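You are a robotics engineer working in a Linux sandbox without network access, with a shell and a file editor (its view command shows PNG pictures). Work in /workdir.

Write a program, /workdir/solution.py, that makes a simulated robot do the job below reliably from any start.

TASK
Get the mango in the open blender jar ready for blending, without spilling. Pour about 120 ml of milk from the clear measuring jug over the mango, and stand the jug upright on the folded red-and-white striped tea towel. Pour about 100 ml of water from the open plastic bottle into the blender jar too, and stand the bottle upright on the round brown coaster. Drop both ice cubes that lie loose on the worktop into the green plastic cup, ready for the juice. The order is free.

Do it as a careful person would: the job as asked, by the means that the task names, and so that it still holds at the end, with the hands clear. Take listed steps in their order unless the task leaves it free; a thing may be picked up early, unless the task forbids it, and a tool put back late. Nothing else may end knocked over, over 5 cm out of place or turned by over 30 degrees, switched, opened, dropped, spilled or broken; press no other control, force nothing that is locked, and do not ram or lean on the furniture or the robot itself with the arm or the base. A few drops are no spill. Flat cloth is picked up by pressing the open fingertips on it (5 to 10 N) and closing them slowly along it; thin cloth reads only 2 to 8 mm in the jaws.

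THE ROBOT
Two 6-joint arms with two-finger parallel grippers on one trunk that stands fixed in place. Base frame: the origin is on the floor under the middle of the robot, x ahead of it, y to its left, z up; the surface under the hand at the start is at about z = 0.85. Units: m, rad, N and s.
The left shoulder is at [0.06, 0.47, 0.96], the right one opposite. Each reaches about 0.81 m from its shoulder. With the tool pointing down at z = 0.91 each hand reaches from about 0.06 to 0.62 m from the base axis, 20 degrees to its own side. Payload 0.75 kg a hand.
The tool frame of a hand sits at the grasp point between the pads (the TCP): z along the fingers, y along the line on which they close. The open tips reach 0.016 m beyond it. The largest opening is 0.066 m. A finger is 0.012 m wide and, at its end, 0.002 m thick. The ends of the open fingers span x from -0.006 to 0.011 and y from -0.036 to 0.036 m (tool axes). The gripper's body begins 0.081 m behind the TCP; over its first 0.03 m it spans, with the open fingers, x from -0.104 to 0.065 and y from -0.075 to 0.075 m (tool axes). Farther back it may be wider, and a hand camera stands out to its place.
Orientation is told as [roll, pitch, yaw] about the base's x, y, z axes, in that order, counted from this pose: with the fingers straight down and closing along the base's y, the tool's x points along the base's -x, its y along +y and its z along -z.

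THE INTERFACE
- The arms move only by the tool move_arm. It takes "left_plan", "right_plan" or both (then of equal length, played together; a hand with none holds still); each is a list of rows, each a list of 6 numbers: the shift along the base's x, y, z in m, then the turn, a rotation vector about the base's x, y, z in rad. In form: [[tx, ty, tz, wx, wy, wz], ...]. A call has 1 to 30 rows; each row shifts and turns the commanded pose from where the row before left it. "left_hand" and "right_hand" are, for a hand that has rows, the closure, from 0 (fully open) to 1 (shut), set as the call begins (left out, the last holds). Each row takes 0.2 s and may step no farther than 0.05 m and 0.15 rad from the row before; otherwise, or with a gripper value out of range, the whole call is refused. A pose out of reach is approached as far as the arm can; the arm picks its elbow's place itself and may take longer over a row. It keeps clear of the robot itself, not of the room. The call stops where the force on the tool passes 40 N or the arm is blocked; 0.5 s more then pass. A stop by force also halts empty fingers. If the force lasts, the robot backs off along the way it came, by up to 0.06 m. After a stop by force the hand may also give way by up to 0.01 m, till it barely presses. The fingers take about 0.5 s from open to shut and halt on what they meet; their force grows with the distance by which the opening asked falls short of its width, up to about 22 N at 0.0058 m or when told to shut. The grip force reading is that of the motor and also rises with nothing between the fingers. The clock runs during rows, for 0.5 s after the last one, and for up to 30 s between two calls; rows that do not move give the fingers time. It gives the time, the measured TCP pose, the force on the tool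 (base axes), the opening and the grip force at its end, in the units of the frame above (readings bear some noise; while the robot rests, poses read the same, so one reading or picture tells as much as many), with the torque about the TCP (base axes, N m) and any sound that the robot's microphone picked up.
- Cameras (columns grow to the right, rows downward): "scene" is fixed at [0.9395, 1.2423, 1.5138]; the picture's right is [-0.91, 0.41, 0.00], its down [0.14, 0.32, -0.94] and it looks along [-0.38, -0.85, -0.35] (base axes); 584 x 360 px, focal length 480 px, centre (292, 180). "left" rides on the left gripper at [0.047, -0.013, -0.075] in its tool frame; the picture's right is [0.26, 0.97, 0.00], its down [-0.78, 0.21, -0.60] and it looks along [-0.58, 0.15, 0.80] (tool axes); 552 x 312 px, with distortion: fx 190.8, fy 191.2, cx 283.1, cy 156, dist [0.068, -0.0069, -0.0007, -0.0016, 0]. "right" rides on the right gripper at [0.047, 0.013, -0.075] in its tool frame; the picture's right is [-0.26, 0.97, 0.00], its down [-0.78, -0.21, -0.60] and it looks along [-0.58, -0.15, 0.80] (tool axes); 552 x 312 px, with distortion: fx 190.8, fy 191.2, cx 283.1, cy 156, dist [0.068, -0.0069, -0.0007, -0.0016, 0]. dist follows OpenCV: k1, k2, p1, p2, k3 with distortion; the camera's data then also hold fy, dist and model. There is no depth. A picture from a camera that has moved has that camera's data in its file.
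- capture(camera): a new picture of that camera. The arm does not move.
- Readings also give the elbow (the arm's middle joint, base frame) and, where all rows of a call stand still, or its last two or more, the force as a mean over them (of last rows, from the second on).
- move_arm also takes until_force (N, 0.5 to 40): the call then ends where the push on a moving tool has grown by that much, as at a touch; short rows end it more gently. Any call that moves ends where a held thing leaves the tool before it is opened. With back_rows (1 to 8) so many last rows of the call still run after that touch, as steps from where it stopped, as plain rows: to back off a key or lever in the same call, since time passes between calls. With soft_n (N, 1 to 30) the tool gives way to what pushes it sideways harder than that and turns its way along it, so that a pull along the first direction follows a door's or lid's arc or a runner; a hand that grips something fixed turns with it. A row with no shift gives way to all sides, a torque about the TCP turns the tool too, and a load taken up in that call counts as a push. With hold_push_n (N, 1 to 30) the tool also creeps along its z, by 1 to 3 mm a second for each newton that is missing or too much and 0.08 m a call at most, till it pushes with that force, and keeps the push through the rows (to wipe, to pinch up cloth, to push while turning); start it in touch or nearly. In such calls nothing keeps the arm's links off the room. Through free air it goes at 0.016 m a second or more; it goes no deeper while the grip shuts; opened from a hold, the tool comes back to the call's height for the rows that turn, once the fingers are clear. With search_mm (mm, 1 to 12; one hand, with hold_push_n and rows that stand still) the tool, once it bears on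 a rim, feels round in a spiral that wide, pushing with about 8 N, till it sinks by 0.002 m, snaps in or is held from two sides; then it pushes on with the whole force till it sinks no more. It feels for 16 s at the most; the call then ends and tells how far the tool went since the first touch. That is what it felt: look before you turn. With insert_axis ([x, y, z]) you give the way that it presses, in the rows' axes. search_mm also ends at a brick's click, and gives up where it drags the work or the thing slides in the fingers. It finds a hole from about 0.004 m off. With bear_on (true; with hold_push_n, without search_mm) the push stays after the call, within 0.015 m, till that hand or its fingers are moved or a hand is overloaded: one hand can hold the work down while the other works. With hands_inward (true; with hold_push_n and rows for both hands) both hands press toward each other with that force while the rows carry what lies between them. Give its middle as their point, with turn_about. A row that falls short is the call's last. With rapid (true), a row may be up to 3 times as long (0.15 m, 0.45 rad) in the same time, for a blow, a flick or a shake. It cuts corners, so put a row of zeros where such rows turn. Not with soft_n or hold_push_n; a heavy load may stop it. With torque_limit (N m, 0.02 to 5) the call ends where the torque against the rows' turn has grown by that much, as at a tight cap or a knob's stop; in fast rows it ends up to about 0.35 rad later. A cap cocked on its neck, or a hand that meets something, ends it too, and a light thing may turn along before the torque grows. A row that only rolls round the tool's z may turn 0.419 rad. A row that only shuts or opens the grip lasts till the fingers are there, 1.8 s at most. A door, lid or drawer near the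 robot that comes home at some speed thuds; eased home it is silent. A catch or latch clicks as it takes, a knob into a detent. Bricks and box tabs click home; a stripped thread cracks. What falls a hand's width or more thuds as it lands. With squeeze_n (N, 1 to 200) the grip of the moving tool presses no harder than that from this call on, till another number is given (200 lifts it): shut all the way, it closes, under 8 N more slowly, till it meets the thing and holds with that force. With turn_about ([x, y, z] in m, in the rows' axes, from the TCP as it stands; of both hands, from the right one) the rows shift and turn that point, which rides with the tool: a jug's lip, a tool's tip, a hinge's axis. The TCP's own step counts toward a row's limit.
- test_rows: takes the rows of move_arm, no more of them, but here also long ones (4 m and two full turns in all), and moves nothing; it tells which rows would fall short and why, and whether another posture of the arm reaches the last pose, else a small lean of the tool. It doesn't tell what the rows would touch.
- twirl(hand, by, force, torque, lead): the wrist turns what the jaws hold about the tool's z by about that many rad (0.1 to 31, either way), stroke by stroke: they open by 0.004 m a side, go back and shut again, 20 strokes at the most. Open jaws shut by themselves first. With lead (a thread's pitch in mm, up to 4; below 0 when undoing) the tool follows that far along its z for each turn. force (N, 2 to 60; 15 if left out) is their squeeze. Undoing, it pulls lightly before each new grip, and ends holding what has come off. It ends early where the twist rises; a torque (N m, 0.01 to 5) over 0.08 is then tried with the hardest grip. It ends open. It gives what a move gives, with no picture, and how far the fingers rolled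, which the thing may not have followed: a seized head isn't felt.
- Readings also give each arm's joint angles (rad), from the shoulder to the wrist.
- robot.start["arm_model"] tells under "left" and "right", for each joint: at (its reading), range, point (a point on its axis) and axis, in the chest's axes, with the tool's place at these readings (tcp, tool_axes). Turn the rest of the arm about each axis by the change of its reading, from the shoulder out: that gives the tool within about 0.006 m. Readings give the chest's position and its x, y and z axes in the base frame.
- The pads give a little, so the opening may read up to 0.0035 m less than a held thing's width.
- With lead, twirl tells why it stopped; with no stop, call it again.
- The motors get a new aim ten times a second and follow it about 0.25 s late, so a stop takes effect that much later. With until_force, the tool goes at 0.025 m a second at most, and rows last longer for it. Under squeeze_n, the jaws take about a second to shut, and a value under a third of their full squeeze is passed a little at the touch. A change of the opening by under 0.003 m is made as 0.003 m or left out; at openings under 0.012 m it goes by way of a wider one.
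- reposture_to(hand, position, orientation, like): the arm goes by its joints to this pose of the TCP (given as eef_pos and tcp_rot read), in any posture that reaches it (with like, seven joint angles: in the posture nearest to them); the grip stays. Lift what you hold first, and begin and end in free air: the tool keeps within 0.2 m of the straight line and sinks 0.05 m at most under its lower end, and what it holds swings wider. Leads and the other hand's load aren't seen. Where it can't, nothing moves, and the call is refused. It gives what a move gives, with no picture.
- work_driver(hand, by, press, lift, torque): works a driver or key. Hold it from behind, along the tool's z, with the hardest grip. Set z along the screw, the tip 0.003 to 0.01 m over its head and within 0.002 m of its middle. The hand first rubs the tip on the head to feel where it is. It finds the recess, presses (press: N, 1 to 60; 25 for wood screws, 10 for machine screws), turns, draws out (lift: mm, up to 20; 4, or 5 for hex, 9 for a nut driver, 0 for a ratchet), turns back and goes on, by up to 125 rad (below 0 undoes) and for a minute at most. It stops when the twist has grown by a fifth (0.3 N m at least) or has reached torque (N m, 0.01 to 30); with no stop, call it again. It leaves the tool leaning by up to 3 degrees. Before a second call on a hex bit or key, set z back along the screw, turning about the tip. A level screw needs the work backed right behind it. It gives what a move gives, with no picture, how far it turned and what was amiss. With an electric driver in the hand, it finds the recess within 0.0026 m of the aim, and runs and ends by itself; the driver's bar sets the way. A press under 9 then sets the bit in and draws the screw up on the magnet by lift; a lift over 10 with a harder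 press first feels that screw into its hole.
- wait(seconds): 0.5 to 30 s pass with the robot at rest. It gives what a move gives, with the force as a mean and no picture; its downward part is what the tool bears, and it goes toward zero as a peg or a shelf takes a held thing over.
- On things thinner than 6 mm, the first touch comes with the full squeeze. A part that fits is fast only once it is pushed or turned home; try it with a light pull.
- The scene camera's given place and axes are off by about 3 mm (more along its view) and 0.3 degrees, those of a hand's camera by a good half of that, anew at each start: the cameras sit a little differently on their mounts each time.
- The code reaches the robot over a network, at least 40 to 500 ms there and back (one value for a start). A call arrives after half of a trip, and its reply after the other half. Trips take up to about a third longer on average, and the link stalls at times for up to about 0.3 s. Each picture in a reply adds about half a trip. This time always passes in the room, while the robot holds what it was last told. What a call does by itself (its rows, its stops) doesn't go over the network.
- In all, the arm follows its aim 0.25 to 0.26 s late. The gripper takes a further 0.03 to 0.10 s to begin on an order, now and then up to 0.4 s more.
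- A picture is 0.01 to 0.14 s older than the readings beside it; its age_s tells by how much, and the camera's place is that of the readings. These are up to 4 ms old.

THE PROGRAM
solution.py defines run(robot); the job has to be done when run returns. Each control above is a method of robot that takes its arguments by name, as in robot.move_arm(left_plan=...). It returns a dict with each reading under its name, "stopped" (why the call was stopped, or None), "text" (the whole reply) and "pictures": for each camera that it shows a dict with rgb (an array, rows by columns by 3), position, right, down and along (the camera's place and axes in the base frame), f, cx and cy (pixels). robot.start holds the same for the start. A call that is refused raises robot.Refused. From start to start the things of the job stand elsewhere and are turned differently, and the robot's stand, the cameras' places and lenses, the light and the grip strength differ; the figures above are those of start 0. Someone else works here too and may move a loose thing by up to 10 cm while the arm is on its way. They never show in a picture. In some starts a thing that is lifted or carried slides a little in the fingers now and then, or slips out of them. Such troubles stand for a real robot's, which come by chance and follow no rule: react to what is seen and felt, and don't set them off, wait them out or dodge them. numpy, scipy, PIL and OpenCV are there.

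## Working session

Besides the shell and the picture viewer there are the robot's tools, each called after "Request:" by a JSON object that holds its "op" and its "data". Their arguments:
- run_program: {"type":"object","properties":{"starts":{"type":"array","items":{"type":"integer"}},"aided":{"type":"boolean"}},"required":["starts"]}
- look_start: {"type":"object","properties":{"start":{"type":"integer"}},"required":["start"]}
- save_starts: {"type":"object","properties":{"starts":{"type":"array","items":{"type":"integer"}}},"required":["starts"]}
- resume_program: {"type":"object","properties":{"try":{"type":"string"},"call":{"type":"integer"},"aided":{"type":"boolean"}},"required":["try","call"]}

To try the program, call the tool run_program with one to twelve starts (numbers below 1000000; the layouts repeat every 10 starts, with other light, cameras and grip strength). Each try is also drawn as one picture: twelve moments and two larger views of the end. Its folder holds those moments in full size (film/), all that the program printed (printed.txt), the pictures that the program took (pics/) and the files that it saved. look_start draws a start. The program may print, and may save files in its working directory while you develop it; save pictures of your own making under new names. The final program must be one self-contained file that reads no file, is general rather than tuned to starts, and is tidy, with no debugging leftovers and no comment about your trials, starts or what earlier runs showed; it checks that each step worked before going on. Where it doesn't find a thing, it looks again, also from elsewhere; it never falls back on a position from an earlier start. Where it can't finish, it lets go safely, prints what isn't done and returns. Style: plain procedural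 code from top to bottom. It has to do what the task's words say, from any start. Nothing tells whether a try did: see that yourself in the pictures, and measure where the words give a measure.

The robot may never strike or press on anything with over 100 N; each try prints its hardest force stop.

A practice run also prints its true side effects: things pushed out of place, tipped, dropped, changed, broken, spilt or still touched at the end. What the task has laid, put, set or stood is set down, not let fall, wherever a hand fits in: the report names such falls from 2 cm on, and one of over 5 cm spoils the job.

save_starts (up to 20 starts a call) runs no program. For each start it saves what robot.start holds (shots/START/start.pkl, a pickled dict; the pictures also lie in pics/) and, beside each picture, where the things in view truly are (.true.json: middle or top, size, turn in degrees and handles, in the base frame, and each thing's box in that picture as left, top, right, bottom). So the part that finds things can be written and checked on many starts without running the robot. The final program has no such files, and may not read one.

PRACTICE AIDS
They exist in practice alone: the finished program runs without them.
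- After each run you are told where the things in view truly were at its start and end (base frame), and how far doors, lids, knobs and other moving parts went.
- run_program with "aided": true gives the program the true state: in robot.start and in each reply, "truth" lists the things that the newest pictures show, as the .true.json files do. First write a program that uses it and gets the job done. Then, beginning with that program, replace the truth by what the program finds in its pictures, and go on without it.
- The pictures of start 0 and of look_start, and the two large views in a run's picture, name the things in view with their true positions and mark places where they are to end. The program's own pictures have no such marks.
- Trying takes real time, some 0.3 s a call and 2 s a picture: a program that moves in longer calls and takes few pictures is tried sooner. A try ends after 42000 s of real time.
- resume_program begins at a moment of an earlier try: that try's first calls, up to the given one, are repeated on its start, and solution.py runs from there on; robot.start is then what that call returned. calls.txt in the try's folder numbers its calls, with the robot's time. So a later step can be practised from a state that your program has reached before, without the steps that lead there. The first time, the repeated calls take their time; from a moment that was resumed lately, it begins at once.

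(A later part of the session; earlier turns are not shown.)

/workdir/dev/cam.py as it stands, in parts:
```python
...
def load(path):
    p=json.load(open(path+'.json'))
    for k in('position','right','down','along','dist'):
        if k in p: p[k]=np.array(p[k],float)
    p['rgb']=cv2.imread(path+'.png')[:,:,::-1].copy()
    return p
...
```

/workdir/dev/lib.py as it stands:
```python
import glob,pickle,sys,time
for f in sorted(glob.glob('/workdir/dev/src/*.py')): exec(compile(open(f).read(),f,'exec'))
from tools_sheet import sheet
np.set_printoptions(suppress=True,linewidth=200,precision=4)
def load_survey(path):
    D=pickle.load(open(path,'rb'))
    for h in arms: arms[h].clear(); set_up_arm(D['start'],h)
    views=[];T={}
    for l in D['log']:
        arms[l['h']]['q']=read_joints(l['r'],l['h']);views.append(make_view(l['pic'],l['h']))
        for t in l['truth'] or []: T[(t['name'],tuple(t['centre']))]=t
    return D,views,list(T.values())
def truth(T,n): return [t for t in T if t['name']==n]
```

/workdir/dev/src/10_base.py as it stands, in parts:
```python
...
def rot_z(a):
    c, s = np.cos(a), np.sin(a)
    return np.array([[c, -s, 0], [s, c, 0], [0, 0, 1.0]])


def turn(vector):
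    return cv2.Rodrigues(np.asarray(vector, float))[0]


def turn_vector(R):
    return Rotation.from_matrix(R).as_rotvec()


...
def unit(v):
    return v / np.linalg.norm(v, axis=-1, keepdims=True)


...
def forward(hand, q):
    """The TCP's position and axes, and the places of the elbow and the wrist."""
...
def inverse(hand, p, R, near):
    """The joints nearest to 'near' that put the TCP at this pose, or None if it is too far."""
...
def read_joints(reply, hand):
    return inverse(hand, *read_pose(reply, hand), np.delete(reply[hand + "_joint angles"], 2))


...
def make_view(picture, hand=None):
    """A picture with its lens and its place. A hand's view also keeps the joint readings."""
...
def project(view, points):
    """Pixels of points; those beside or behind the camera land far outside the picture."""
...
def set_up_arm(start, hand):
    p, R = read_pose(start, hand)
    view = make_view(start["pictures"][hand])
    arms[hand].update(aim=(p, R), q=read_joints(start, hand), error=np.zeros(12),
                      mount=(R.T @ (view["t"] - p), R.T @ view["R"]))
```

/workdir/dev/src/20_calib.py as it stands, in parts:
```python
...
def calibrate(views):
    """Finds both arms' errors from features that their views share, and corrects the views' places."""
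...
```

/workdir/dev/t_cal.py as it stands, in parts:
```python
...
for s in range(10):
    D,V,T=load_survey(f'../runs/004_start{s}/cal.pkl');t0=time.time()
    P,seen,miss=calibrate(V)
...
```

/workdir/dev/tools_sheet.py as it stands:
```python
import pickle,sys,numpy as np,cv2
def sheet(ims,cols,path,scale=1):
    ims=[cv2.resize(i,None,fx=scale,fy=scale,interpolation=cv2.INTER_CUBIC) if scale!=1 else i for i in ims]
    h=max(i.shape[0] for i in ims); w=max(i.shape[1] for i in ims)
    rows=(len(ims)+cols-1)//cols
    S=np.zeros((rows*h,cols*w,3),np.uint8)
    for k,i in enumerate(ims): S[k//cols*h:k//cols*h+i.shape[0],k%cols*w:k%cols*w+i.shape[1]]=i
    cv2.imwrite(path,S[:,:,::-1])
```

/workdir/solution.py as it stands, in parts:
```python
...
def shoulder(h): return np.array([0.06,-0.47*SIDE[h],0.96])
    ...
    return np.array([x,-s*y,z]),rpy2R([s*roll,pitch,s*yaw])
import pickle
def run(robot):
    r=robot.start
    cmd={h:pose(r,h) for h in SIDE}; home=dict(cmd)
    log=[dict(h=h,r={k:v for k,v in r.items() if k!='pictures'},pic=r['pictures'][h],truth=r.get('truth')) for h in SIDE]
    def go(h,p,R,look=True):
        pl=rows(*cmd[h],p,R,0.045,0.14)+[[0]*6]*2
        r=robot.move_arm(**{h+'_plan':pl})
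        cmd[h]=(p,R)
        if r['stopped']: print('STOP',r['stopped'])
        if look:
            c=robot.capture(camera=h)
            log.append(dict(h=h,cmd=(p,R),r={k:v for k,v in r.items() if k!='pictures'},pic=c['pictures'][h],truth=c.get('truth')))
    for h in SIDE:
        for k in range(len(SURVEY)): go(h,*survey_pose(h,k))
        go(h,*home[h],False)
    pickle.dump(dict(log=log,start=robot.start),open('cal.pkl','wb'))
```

```bash
cd /workdir/dev; cat > src/30_motion.py <<'E'
# ---------------------------------------------------------------- moving

class Trouble(Exception):
    """A step that did not work."""


def note(reply):
    for hand in arms:
        arms[hand].update(q=read_joints(reply, hand), width=reply[hand + "_grip_width"])
    return reply


def true_joints(hand):
    return arms[hand]["q"] + arms[hand]["error"][:6]


def tool_pose(hand):
    return forward(hand, true_joints(hand))[:2]


def look(robot, camera):
    return make_view(robot.capture(camera=camera)["pictures"][camera], camera if camera in arms else None)


def eased(n):
    """n fractions up to 1 that start and end slowly."""
    return 0.5 - 0.5 * np.cos(np.pi * np.arange(1, n + 1) / n)


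def line(start, end, step=0.03, swing=0.09):
    """Poses along a straight line, at most this far apart."""
    shift, spin = end[0] - start[0], turn_vector(end[1] @ start[1].T)
    n = int(np.ceil(1.57 * max(np.linalg.norm(shift) / step, np.linalg.norm(spin) / swing, 0.1)))
    return [(start[0] + f * shift, turn(f * spin) @ start[1]) for f in eased(n)]


def joint_path(hand, poses, q):
    """The joints along these poses, or None where the arm can't follow them."""
    path = []
    for pose in poses:
        new = inverse(hand, *pose, q)
        if new is None or np.abs(new - q).max() > 0.6:
            return None
        read = new - arms[hand]["error"][:6]
        if (read < JOINT_LOW + 0.03).any() or (read > JOINT_HIGH - 0.03).any() or new[2] < 0.35:
            return None
        path.append(new)
        q = new
    return path


def follow(robot, hand, poses, rest=1, **options):
    """Leads the true TCP through these poses, one to a row, and gives the last reply."""
    path = joint_path(hand, poses, true_joints(hand))
    if path is None:
        raise Trouble(f"the {hand} arm can't reach that far")
    read = [forward(hand, q)[:2] for q in [arms[hand]["q"]] + [q - arms[hand]["error"][:6] for q in path]]
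    rows = [np.r_[b[0] - a[0], turn_vector(b[1] @ a[1].T)].tolist() for a, b in zip(read, read[1:])]
    rows += [[0.0] * 6] * rest
    for k in range(0, len(rows), 30):
        reply = note(robot.move_arm(**{hand + "_plan": rows[k:k + 30]}, **options))
        if reply["stopped"]:
            break
    return reply


def move(robot, hand, pose, step=0.03, swing=0.09, **options):
    return follow(robot, hand, line(tool_pose(hand), pose, step, swing), **options)


def settle(robot, hand, pose, tolerance=0.002, tries=3):
    """Takes up what the joints' friction and sag have left between the tool and this pose."""
    for _ in range(tries):
        p, R = tool_pose(hand)
        if np.linalg.norm(p - pose[0]) < tolerance and np.linalg.norm(turn_vector(R @ pose[1].T)) < 5 * tolerance:
            break
        move(robot, hand, pose)


def grip(robot, hand, width, rows=4, **options):
    closure = float(np.clip(1 - width / 0.066, 0, 1))
    return note(robot.move_arm(**{hand + "_plan": [[0.0] * 6] * rows, hand + "_hand": closure}, **options))


E
cat > mkcal.py <<'E'
from lib import *
import lib
lib.known_heights=lambda v,p,s: np.full(len(p),np.nan)
E={};TT={};FM={}
for s in range(10):
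    D,V,T=load_survey(f'../runs/004_start{s}/cal.pkl')
    c=np.array(truth(T,'coaster')[0]['centre'])
    lib.known_heights=lambda v,P,s: np.where((np.linalg.norm(P[:,:2]-c[:2],axis=1)<.048)&(abs(P[:,2]-.856)<.02),.856,np.nan)
    calibrate(V)
    E[s]={h:arms[h]['error'].round(5).tolist() for h in arms};TT[s]=[t for t in T if 'piece' not in t['name']]
    print(s,[t['centre'] for t in truth(T,'ice cube')])
pickle.dump((E,TT),open('layouts.pkl','wb'))
open('devcal.py','w').write('DEV_ERR='+repr(E)+'\nDEV_JUG='+repr({s:truth(TT[s],'measuring jug')[0]['centre'] for s in TT})+'''
import pickle
np.set_printoptions(suppress=True,linewidth=200,precision=4)
def tr(r,n): return [t for t in r['truth'] if t['name']==n]
def dev_start(robot,s=None):
    if s is None:
        c=tr(robot.start,'measuring jug')[0]['centre'];s=min(DEV_JUG,key=lambda k:np.linalg.norm(np.subtract(DEV_JUG[k],c)))
    for h in arms:
        set_up_arm(robot.start,h);arms[h]['error']=np.array(DEV_ERR[s][h])
    note(robot.start)
    return s
LOG=[]
def snap(robot,cam,tag=''):
    r=robot.capture(camera=cam);v=make_view(r['pictures'][cam],cam if cam in arms else None)
    v.update(tag=tag,truth=r.get('truth'),tool={h:tool_pose(h) for h in arms});LOG.append(v);pickle.dump(LOG,open('log.pkl','wb'));return v
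def cam_at(hand,eye,target,spin=0.0,lift=0.3):
    z=unit(np.subtract(target,eye));x=unit(np.cross(z,-UP)) if abs(z[2])<0.98 else unit(np.cross(np.subtract(eye,shoulder(hand)),-UP))
    Rc=np.array([x,np.cross(z,x),z]).T@rot_z(spin)@turn([-lift,0,0])
    off,ax=arms[hand]['mount'];R=Rc@ax.T
    return np.array(eye)-R@off,R
''')
E
python3 mkcal.py
cat > mk.sh <<'E'
#!/bin/bash
# mk.sh probe.py : dev program = src parts (without the main) + dev helpers + probe
cd /workdir/dev; cat $(ls src/*.py | grep -v 90_) devcal.py $1 > ../solution.py; python3 -m py_compile ../solution.py
E
chmod +x mk.sh
cat > p1.py <<'E'
def p1_poses():
    out=[]
    J=np.array([0.363,-0.229,0.93]);B=np.array([0.338,0.222,0.96]);Jar=np.array([0.53,0.052,0.98])
    def orb(c,az,d,z): return np.array([c[0]+d*np.cos(np.radians(az)),c[1]+d*np.sin(np.radians(az)),z])
    for az,d,z,lift in[(220,0.2,1.12,.3),(220,0.21,1.0,.2),(220,0.21,0.95,.15),(250,0.2,0.98,.2),(200,0.19,1.03,.3),(220,0.12,1.16,.3),(180,0.1,1.2,.3),(220,0.03,1.22,.4)]:
        out.append(('right',cam_at('right',orb(J,az,d,z),J+[-0.012,0.015,0],0,lift)))
    out.append(('right',(np.array([0.3,-0.47,1.16]),HAND_DOWN)))
    for az,d,z,lift in[(140,0.18,1.15,.2),(140,0.19,1.05,.1),(140,0.19,0.98,0.0),(110,0.19,0.98,0.0),(100,0.15,1.0,0.0),(120,0.12,1.2,.3)]:
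        out.append(('left',cam_at('left',orb(B,az,d,z),B,0,lift)))
    for az,d,z,lift in[(110,0.22,1.2,.1),(110,0.12,1.26,.2)]:
        out.append(('left',cam_at('left',orb(Jar,az,d,z),Jar,0,lift)))
    return out
def run(robot):
    dev_start(robot)
    for h,pose in p1_poses():
        try:
            move(robot,h,pose,0.04,0.12,rest=2);snap(robot,h)
        except Trouble as e: print(h,pose[0],e)
E
python3 -c "
from lib import *
exec(open('devcal.py').read());exec(open('p1.py').read())
load_survey('../runs/004_start7/cal.pkl')
for h,(p,R) in p1_poses(): print(h,p,R[:,2],inverse(h,p,R,np.array([0,0,1.5,0,1.5,0])))
"
```

```text
0 [[0.285, 0.258, 0.861], [0.246, 0.216, 0.861]]
1 [[0.243, 0.132, 0.861], [0.348, 0.081, 0.861]]
2 [[0.276, 0.18, 0.861], [0.241, 0.09, 0.861]]
3 [[0.433, 0.141, 0.861], [0.286, 0.089, 0.861]]
4 [[0.293, 0.191, 0.861], [0.3, 0.104, 0.861]]
5 [[0.382, -0.035, 0.861], [0.249, 0.07, 0.861]]
6 [[0.32, 0.214, 0.861], [0.405, 0.213, 0.861]]
7 [[0.359, 0.084, 0.861], [0.315, -0.015, 0.861]]
8 [[0.285, 0.077, 0.861], [0.268, 0.129, 0.861]]
9 [[0.348, 0.246, 0.861], [0.379, 0.197, 0.861]]
right [ 0.2649 -0.3023  1.0763] [ 0.3208  0.3275 -0.8887] [ 0.6282 -0.6203  2.1417  0.0838  1.151  -0.441 ]
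right [ 0.2646 -0.3019  0.9845] [ 0.5109  0.5161 -0.6875] [ 0.5656 -0.7563  2.6583  0.368   0.4669 -0.7461]
right [ 0.2655 -0.3009  0.9502] [ 0.5876  0.5933 -0.5502] [ 0.5211 -0.6967  2.8642 -1.5835 -0.224   1.1743]
right [ 0.319  -0.3312  0.9722] [ 0.2088  0.7547 -0.622 ] [-0.055  -0.2988  2.4637  1.0668  1.0627 -2.2148]
right [ 0.2628 -0.257   1.0079] [ 0.605   0.2917 -0.7408] [ 1.0838 -0.5697  2.4422 -0.6296  0.7427  0.7335]
right [ 0.3107 -0.2613  1.0936] [ 0.0968  0.113  -0.9889] [ 0.6775 -0.2038  1.6908  0.0275  1.5078 -0.438 ]
right [ 0.3103 -0.2215  1.1245] [-0.0188 -0.0022 -0.9998] [0.7752 0.0093 1.3441 0.0119 1.8032 0.3496]
right [ 0.3671 -0.2202  1.1396] [-0.1477 -0.0306 -0.9885] [ 0.6501  0.2863  0.9227  0.0741  2.0682 -0.2798]
right [ 0.3  -0.47  1.16] [ 0.  0. -1.] [ 0.     -0.3414  1.5832  0.      1.8998  0.    ]
left [0.2536 0.292  1.0938] [ 0.2416 -0.202  -0.9491] [ 0.7584 -0.5233  1.9822 -0.0199  1.363  -0.1973]
left [0.2554 0.2904 1.0146] [ 0.4268 -0.3575 -0.8307] [ 0.7763 -0.6771  2.4185 -0.0606  0.8122 -0.1519]
left [0.26   0.2865 0.9651] [ 0.5645 -0.473  -0.6764] [ 0.795  -0.6966  2.7099 -0.2368  0.3109  0.0329]
left [0.3027 0.3169 0.9651] [ 0.2524 -0.6919 -0.6764] [ 0.0775 -0.3984  2.5303  1.0215  0.9042 -2.0279]
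left [0.3261 0.2855 0.9715] [ 0.1086 -0.6131 -0.7825] [ 0.2486 -0.2441  2.2924  0.777   0.9433 -1.8305]
left [0.3065 0.2752 1.1313] [ 0.0631 -0.1083 -0.9921] [ 0.6372 -0.2047  1.5624  0.0497  1.6683 -0.6609]
left [0.4767 0.1964 1.1388] [ 0.0842 -0.2299 -0.9696] [ 0.5175  0.48    0.6275  0.1648  1.8401 -0.9034]
left [0.5042 0.1208 1.1829] [-0.0109  0.0313 -0.9995] None
```

```bash
cd /workdir/dev; sed -i 's/(220,0.21,0.95,.15)/(220,0.21,0.95,-0.1)/; s/(110,0.12,1.26,.2)/(130,0.17,1.26,.3)/' p1.py; ./mk.sh p1.py
```

```text
(no output)
```

Request:
{"op": "run_program", "data": {"starts": [7], "aided": true}}

```text
start 7: the program ran to its end; ended at 54 s after 30 calls; force stops 0; side effects: none; picture: runs/005_start7/film.png
truly, at the start (base frame, m): measuring jug middle [0.352, -0.216, 0.922], turned 130.0 degrees; blender jar middle [0.53, 0.026, 0.966], turned -90.0 degrees; folded tea towel middle [0.661, -0.212, 0.858], turned 98.0 degrees; water bottle middle [0.338, 0.222, 0.956], turned -136.0 degrees; coaster middle [0.413, 0.404, 0.853], turned 92.0 degrees; ice cube middle [0.359, 0.084, 0.861], turned 13.0 degrees; plastic cup middle [0.392, -0.016, 0.9], turned -178.0 degrees; tea strainer middle [0.4, -0.45, 0.874], turned -90.0 degrees; spoon middle [0.34, 0.75, 0.859], turned -90.0 degrees; drinking glass middle [0.59, -0.42, 0.912], turned -50.0 degrees; drinking glass middle [0.6, -0.55, 0.912], turned -30.0 degrees
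truly, at the end (base frame, m): measuring jug middle [0.352, -0.216, 0.922], turned 130.0 degrees; blender jar middle [0.53, 0.026, 0.966], turned -90.0 degrees; folded tea towel middle [0.661, -0.212, 0.858], turned 98.0 degrees; water bottle middle [0.338, 0.222, 0.956], turned -136.0 degrees; coaster middle [0.413, 0.404, 0.853], turned 92.0 degrees; ice cube middle [0.359, 0.084, 0.861], turned 13.0 degrees; plastic cup middle [0.392, -0.016, 0.9], turned -178.0 degrees; ice cube middle [0.315, -0.015, 0.861], turned -1.0 degrees; mango piece middle [0.535, 0.07, 0.989], turned -16.0 degrees; mango piece middle [0.53, 0.098, 0.957], turned 173.0 degrees; mango piece middle [0.546, 0.092, 0.96], turned 132.0 degrees; mango piece middle [0.506, 0.065, 0.952], turned -101.0 degrees; mango piece middle [0.516, 0.034, 0.975], turned -21.0 degrees; mango piece middle [0.577, 0.04, 0.976], turned 80.0 degrees; mango piece middle [0.553, 0.045, 0.959], turned -100.0 degrees; blender speed dial middle [0.645, 0.15, 0.936], turned to 0.0 degrees (shut 0.0, open 120.0)
truly, parts that move: blender speed dial turns from 0 (shut) to 120 (open) degrees: 0 at the start, 0 to 0 on the way, 0 at the end; pulse button slides from 0 (shut) to 3 (open) mm: -0 at the start, -0 to -0 on the way, -0 at the end; drive coupling turns from 0 (shut) to 360 (open) degrees: -0 at the start, -0 to -0 on the way, -0 at the end
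left [0.3027 0.3169 0.9651] the left arm can't reach that far
left [0.4611 0.1331 1.1962] the left arm can't reach that far
```

```bash
cd /workdir/dev; python3 -c "
from lib import *
L=pickle.load(open('../runs/005_start7/log.pkl','rb'))
def crop(v,c,w=220,h=260):
    u=project(v,np.array(c));im=cv2.getRectSubPix(v['rgb'],(w,h),tuple(u.tolist()));return im[::-1,::-1]
sheet([crop(L[k],[0.355,-0.22,0.925]) for k in range(8)],4,'../tmp/a.png',2.2)
sheet([crop(L[k],[0.338,0.222,0.96],150,290) for k in range(9,14)],5,'../tmp/b.png',2.6)
"
```

```text
(no output)
```

View /workdir/tmp/a.png

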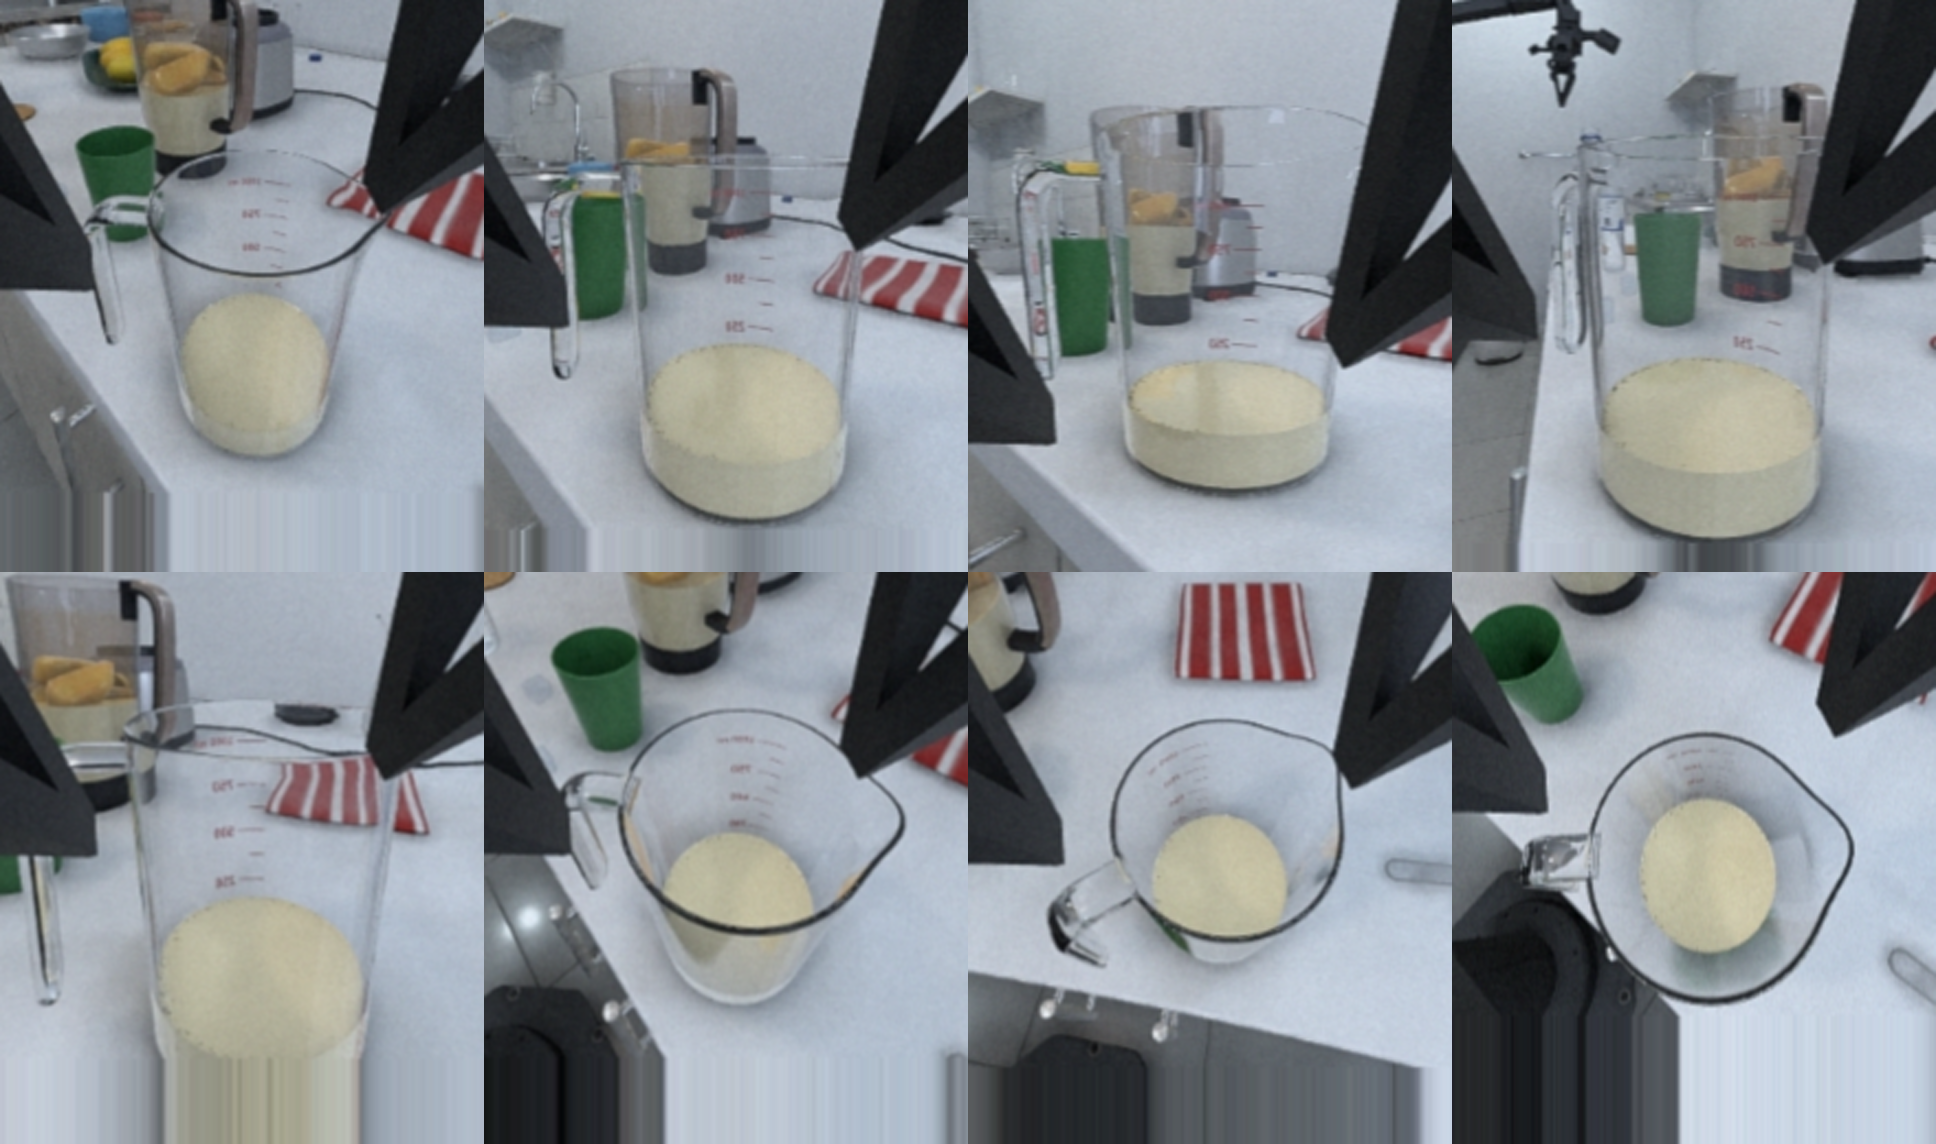

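View /workdir/tmp/b.png

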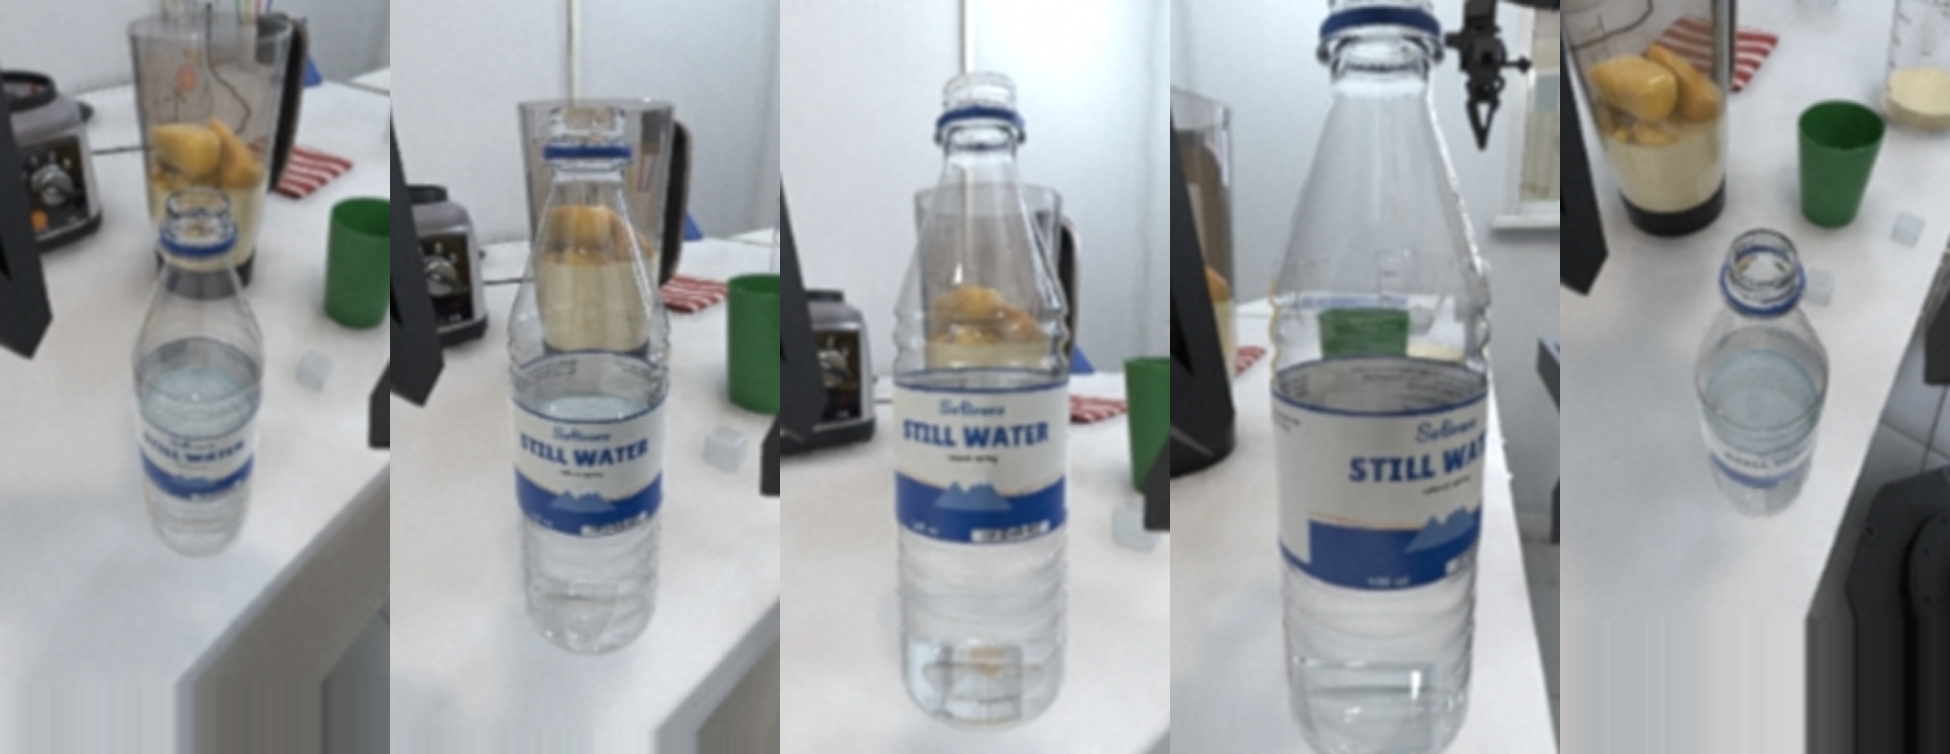

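```bash
cd /workdir/dev; cat >> lib.py <<'E'
def ortho(v,o,a,b,ra,rb,mm=4,grid=10):
    s=np.arange(ra[0],ra[1],1/mm);t=np.arange(rb[1],rb[0],-1/mm)
    P=np.array(o)+s[None,:,None]*.001*np.array(a)+t[:,None,None]*.001*np.array(b)
    u=project(v,P).astype(np.float32);im=cv2.remap(v['rgb'],u[...,0],u[...,1],cv2.INTER_CUBIC).copy()
    if grid:
      for x in range(-300,300,grid):
        for y in range(-300,300,grid):
            if ra[0]<=x<ra[1] and rb[0]<y<=rb[1]:
                c=(int((x-ra[0])*mm),int((rb[1]-y)*mm));cv2.circle(im,c,2 if x%50==0 and y%50==0 else 1,(255,0,255),-1)
                if x==(ra[0]//grid+1)*grid and y%20==0: cv2.putText(im,str(y),c,0,.4,(200,0,0))
                if y==(rb[0]//grid+1)*grid and x%20==0: cv2.putText(im,str(x),c,0,.4,(200,0,0))
    return im
E
python3 -c "
from lib import *
L=pickle.load(open('../runs/005_start7/log.pkl','rb'))
u=-np.array([np.cos(np.radians(130)),np.sin(np.radians(130)),0]);n=np.cross(UP,u)
J=np.array([.352,-.216,.85])+0.0145*u
ims=[ortho(L[k],J,u,UP,(-115,85),(-10,160),3.2) for k in (1,2)]+[ortho(L[7],J+[0,0,.145],u,n,(-115,85),(-85,85),3.2)]
B=np.array([.338,.222,.85])
for k in (11,12):
    d=B-L[k]['t'];a=unit(np.cross(d,UP));ims.append(ortho(L[k],B,a,UP,(-45,45),(-10,220),3.2))
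ims[3]=np.hstack(ims[3:]);ims=ims[:4]
ims.append(ortho(L[7],J+[0,0,.132],u,n,(-120,-20),(-50,50),6.4))
k=10;Jr=np.array([.53,.052,.85]);ims.append(ortho(L[6],[.392,-.016,.95],[1,0,0],[0,1,0],(-50,50),(-50,50),3.2))
ims[5]=ortho(L[1],Jr,unit(np.cross(Jr-L[1]['t'],UP)),UP,(-90,110),(-10,240),2.9)
sheet(ims,3,'../tmp/a.png')
"
```

```text
(no output)
```

View /workdir/tmp/a.png

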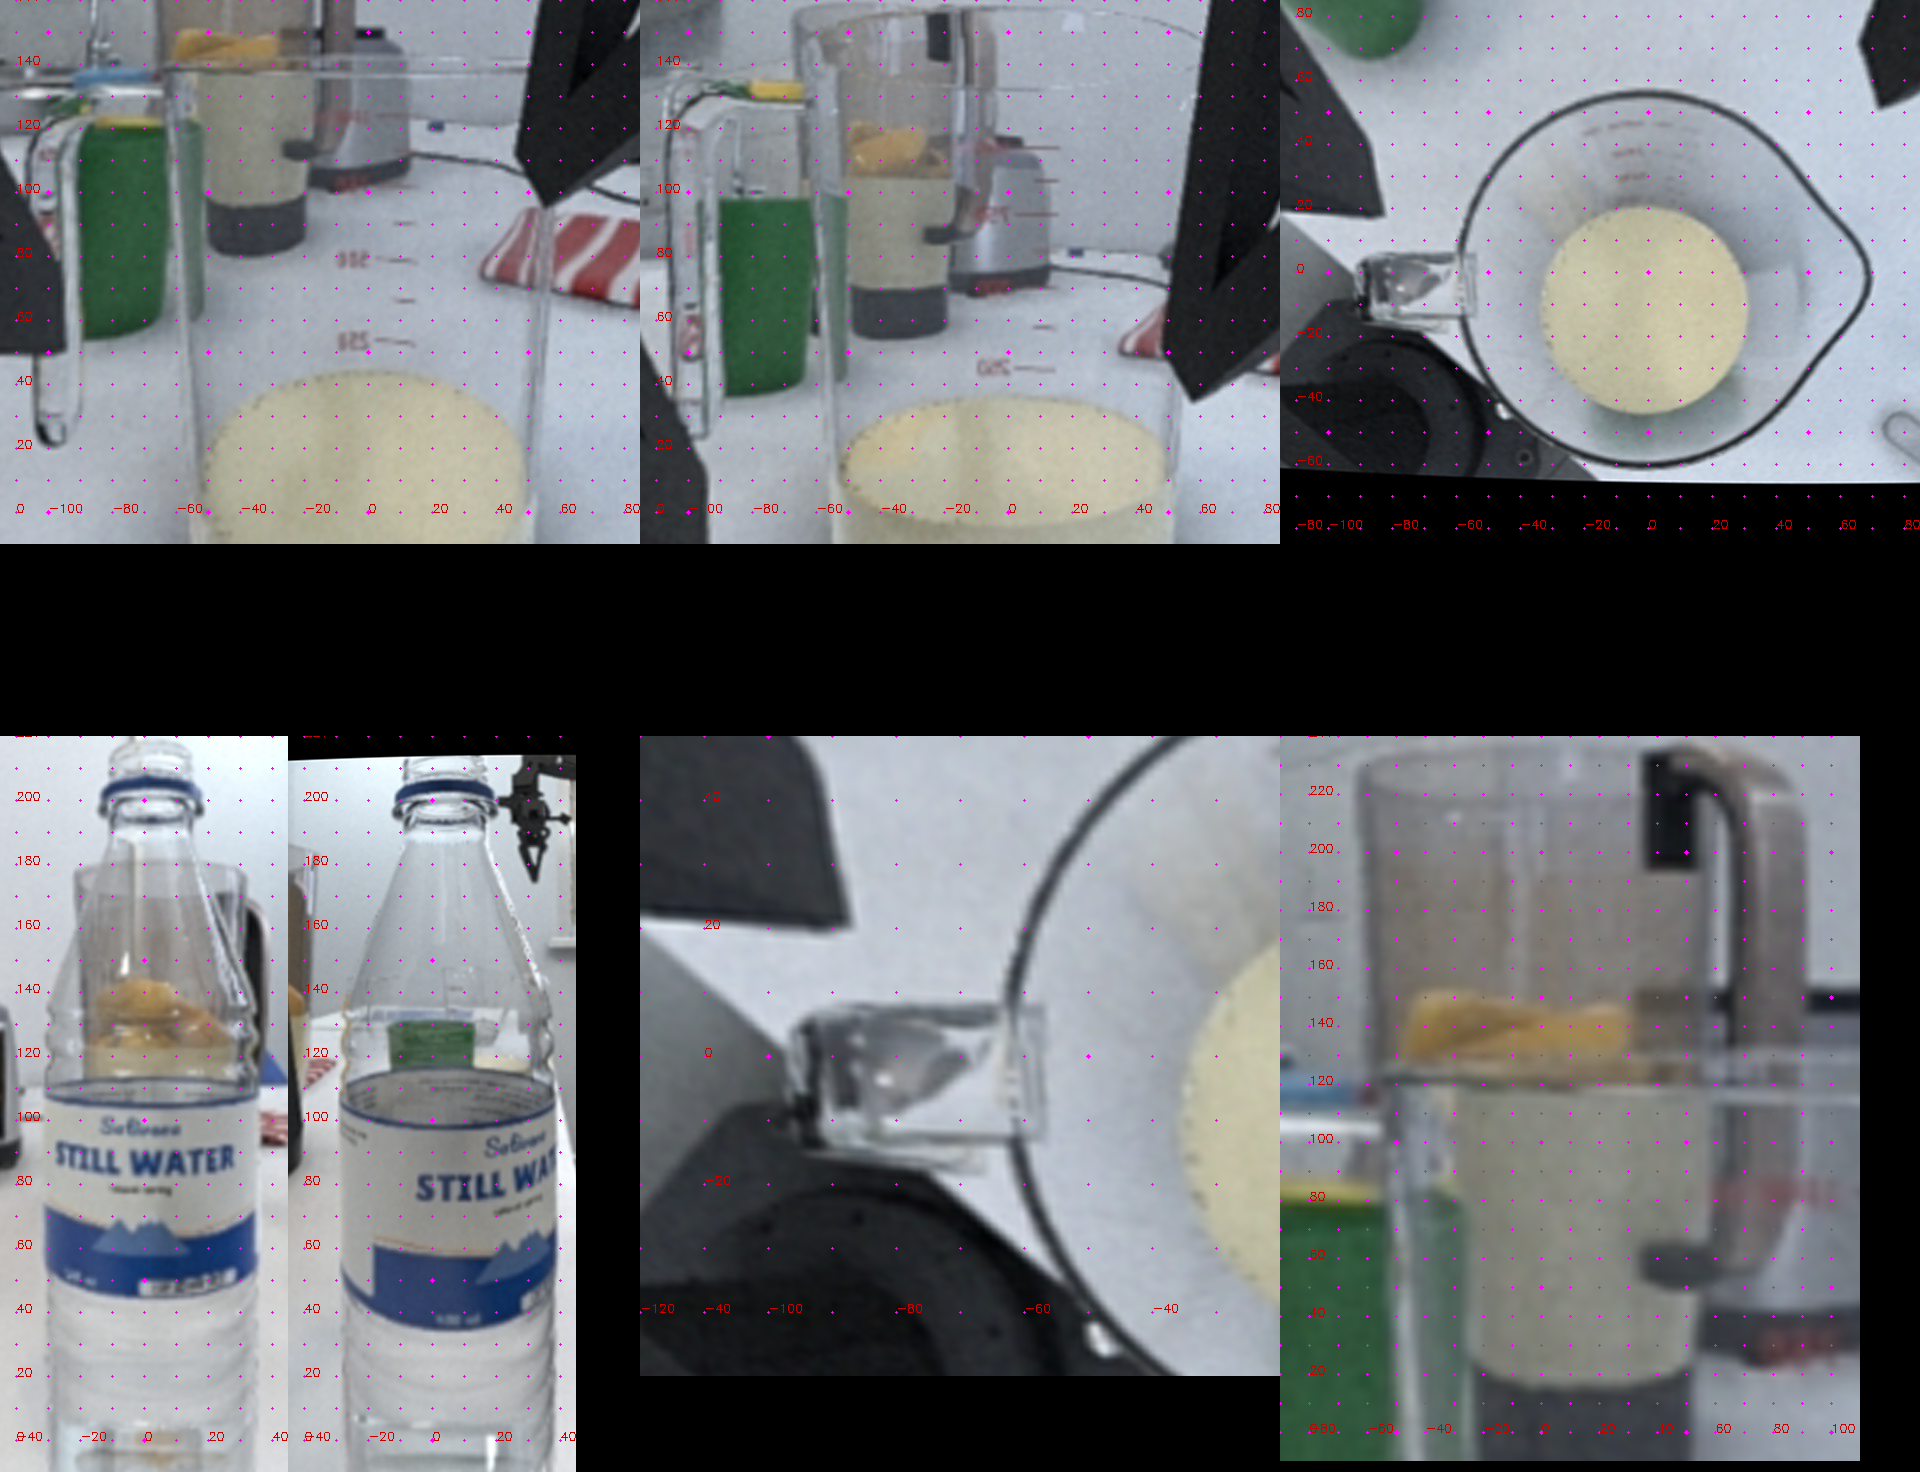

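```bash
cd /workdir
cd dev; cat >> devcal_extra.py <<'E'
def jug_truth(r):
    t=tr(r,'measuring jug')[0];a=np.radians(t['yaw']);u=-np.array([np.cos(a),np.sin(a),0])
    return np.array(t['centre'])*[1,1,0]+[0,0,TABLE]+0.0145*u,u
def handle_pose(J,u,i,r,z):
    i=np.radians(i);Z=np.sin(i)*u-np.cos(i)*UP;X=-np.cos(i)*u-np.sin(i)*UP
    return J-r*u+z*UP,np.array([X,np.cross(Z,X),Z]).T
def show(r,n,h,tag):
    t=tr(r,n);p,R=tool_pose(h)
    print(tag,[(a['centre'],a['yaw'],a['tilt'],a.get('handles')) for a in t],'intool',[np.round(R.T@(a['centre']-p)*1000,0) for a in t],'w',r.get(h+'_grip_width'),'gf',r.get(h+'_grip_force'),'F',r.get(h+'_force'),r['stopped'])
E
sed -i 's/devcal.py \$1/devcal.py devcal_extra.py $1/' mk.sh
cat > p2.py <<'E'
def run(robot):
    dev_start(robot);h='right';r=robot.start
    for i,rr,z in[(0,0.097,0.09),(20,0.094,0.10),(35,0.093,0.10),(50,0.090,0.105),(75,0.08,0.127)]:
        r=robot.capture(camera='scene');J,u=jug_truth(r)
        p,R=handle_pose(J,u,i,rr,z)
        try:
            move(robot,h,(p+[0,0,0.1]-0.04*u,R));move(robot,h,(p-0.05*R[:,2],R));settle(robot,h,(p-0.05*R[:,2],R))
            move(robot,h,(p,R));settle(robot,h,(p,R));print('---',i,np.round((tool_pose(h)[0]-p)*1000,1))
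            r=grip(robot,h,0);show(r,'measuring jug',h,'grip')
            r=move(robot,h,(p+[0,0,0.08],R),0.012);show(r,'measuring jug',h,'lift')
            snap(robot,h);snap(robot,'scene')
            r=move(robot,h,(p+[0,0,0.12],turn(u*1.0)@R));show(r,'measuring jug',h,'roll')
            r=robot.wait(seconds=5);show(r,'measuring jug',h,'wait')
            snap(robot,h)
            r=move(robot,h,(p+[0,0,0.08],R));show(r,'measuring jug',h,'back')
            r=move(robot,h,(p,R),0.012);settle(robot,h,(p,R));show(r,'measuring jug',h,'down')
            r=grip(robot,h,0.066);show(r,'measuring jug',h,'open')
            move(robot,h,(p-0.06*R[:,2],R));move(robot,h,(p+[0,0,0.1]-0.04*u,R))
        except Trouble as e: print(e)
E
./mk.sh p2.py
```

```text
(no output)
```

Request:
{"op": "run_program", "data": {"starts": [7], "aided": true}}

```text
start 7: the program ran to its end; ended at 128 s after 66 calls; force stops 0; side effects: measuring jug tipped; measuring jug is still touched; picture: runs/006_start7/film.png
truly, at the start (base frame, m): measuring jug middle [0.352, -0.216, 0.922], turned 130.0 degrees; blender jar middle [0.53, 0.026, 0.966], turned -90.0 degrees; folded tea towel middle [0.661, -0.212, 0.858], turned 98.0 degrees; water bottle middle [0.338, 0.222, 0.956], turned -136.0 degrees; coaster middle [0.413, 0.404, 0.853], turned 92.0 degrees; ice cube middle [0.359, 0.084, 0.861], turned 13.0 degrees; plastic cup middle [0.392, -0.016, 0.9], turned -178.0 degrees; tea strainer middle [0.4, -0.45, 0.874], turned -90.0 degrees; spoon middle [0.34, 0.75, 0.859], turned -90.0 degrees; drinking glass middle [0.59, -0.42, 0.912], turned -50.0 degrees; drinking glass middle [0.6, -0.55, 0.912], turned -30.0 degrees
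truly, at the end (base frame, m): measuring jug middle [0.301, -0.168, 0.952], turned 115.0 degrees; blender jar middle [0.53, 0.026, 0.966], turned -90.0 degrees; folded tea towel middle [0.661, -0.212, 0.858], turned 98.0 degrees; water bottle middle [0.338, 0.222, 0.956], turned -136.0 degrees; coaster middle [0.413, 0.404, 0.853], turned 92.0 degrees; ice cube middle [0.359, 0.084, 0.861], turned 13.0 degrees; plastic cup middle [0.392, -0.016, 0.9], turned -178.0 degrees; mango piece middle [0.516, 0.034, 0.975], turned -21.0 degrees; mango piece middle [0.506, 0.065, 0.952], turned -101.0 degrees; mango piece middle [0.535, 0.07, 0.989], turned -16.0 degrees; spoon middle [0.34, 0.75, 0.859], turned -90.0 degrees; tea strainer middle [0.4, -0.45, 0.874], turned -90.0 degrees; drinking glass middle [0.59, -0.42, 0.912], turned -50.0 degrees
2.8, -9.7] None
roll [([0.382, -0.159, 1.032], 163.0, 66, [[0.309, -0.144, 1.062]])] intool [array([-59.,   2.,  65.])] w 0.0216 gf 33.0 F [6.8, 13.6, 0.2] None
wait [([0.382, -0.159, 1.032], 163.0, 66, [[0.309, -0.144, 1.062]])] intool [array([-59.,   2.,  65.])] w 0.0216 gf 33.3 F [8.1, 13.4, 0.9] None
back [([0.333, -0.199, 0.964], 131.0, 39, [[0.294, -0.155, 1.02]])] intool [array([-59.,  -1.,  64.])] w 0.0216 gf 32.3 F [-10.4, -14.5, -10.4] None
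down [([0.352, -0.211, 0.927], 130.0, 4, [[0.3, -0.151, 0.94]])] intool [array([-79.,   2.,  14.])] w 0.0216 gf 33.3 F [-0.1, 2.3, 7.4] None
open [([0.351, -0.212, 0.922], 130.0, 0, [[0.3, -0.151, 0.93]])] intool [array([-79.,   1.,  18.])] w 0.0656 gf 0.1 F [-1.4, -2.7, -1.7] None
--- 20 [-0.1  1.2 -0.3]
grip [([0.351, -0.212, 0.923], 129.0, 0, [[0.3, -0.15, 0.93]])] intool [array([-67.,  -0.,  51.])] w 0.0216 gf 32.6 F [0.9, 4.5, 6.5] None
lift [([0.34, -0.204, 0.949], 128.0, 26, [[0.298, -0.149, 0.99]])] intool [array([-40.,  -0.,  79.])] w 0.0215 gf 33.5 F [1.8, -0.2, -12.8] None
roll [([0.383, -0.162, 1.045], 154.0, 62, [[0.311, -0.134, 1.069]])] intool [array([-39.,   2.,  80.])] w 0.0216 gf 33.3 F [4.5, 15.8, -0.1] None
wait [([0.383, -0.162, 1.045], 154.0, 62, [[0.311, -0.134, 1.069]])] intool [array([-39.,   2.,  80.])] w 0.0216 gf 33.1 F [4.0, 16.0, -0.2] None
back [([0.339, -0.202, 0.978], 131.0, 28, [[0.295, -0.151, 1.022]])] intool [array([-39.,   0.,  80.])] w 0.0216 gf 33.3 F [-8.6, -15.3, -11.2] None
down [([0.353, -0.209, 0.926], 130.0, 4, [[0.301, -0.148, 0.939]])] intool [array([-65.,   3.,  49.])] w 0.0216 gf 32.8 F [0.2, 4.8, 6.8] None
open [([0.352, -0.212, 0.922], 130.0, 0, [[0.3, -0.15, 0.93]])] intool [array([-66.,   0.,  54.])] w 0.066 gf 0.0 F [-1.6, -5.4, -2.3] None
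--- 35 [ 0.2 -0.6 -2.9]
grip [([0.352, -0.212, 0.923], 129.0, 0, [[0.301, -0.149, 0.93]])] intool [array([-50.,  -0.,  66.])] w 0.0215 gf 32.1 F [0.7, 0.1, -1.0] None
lift [([0.328, -0.184, 0.946], 126.0, 44, [[0.297, -0.141, 1.007]])] intool [array([ 7., -3., 88.])] w 0.0215 gf 33.0 F [1.8, 2.4, -11.8] None
the right arm can't reach that far
--- 50 [ 0.4 -0.4  5.1]
grip [([0.316, -0.181, 0.933], 120.0, 11, [[0.277, -0.114, 0.955]])] intool [array([-23.,  -8.,  68.])] w 0.0175 gf 32.7 F [-0.9, 4.8, 6.5] None
lift [([0.301, -0.168, 0.952], 115.0, 38, [[0.277, -0.113, 1.006]])] intool [array([ 17., -10.,  73.])] w 0.0176 gf 33.0 F [1.4, 2.0, -12.1] None
the right arm can't reach that far
the right arm can't reach that far
```

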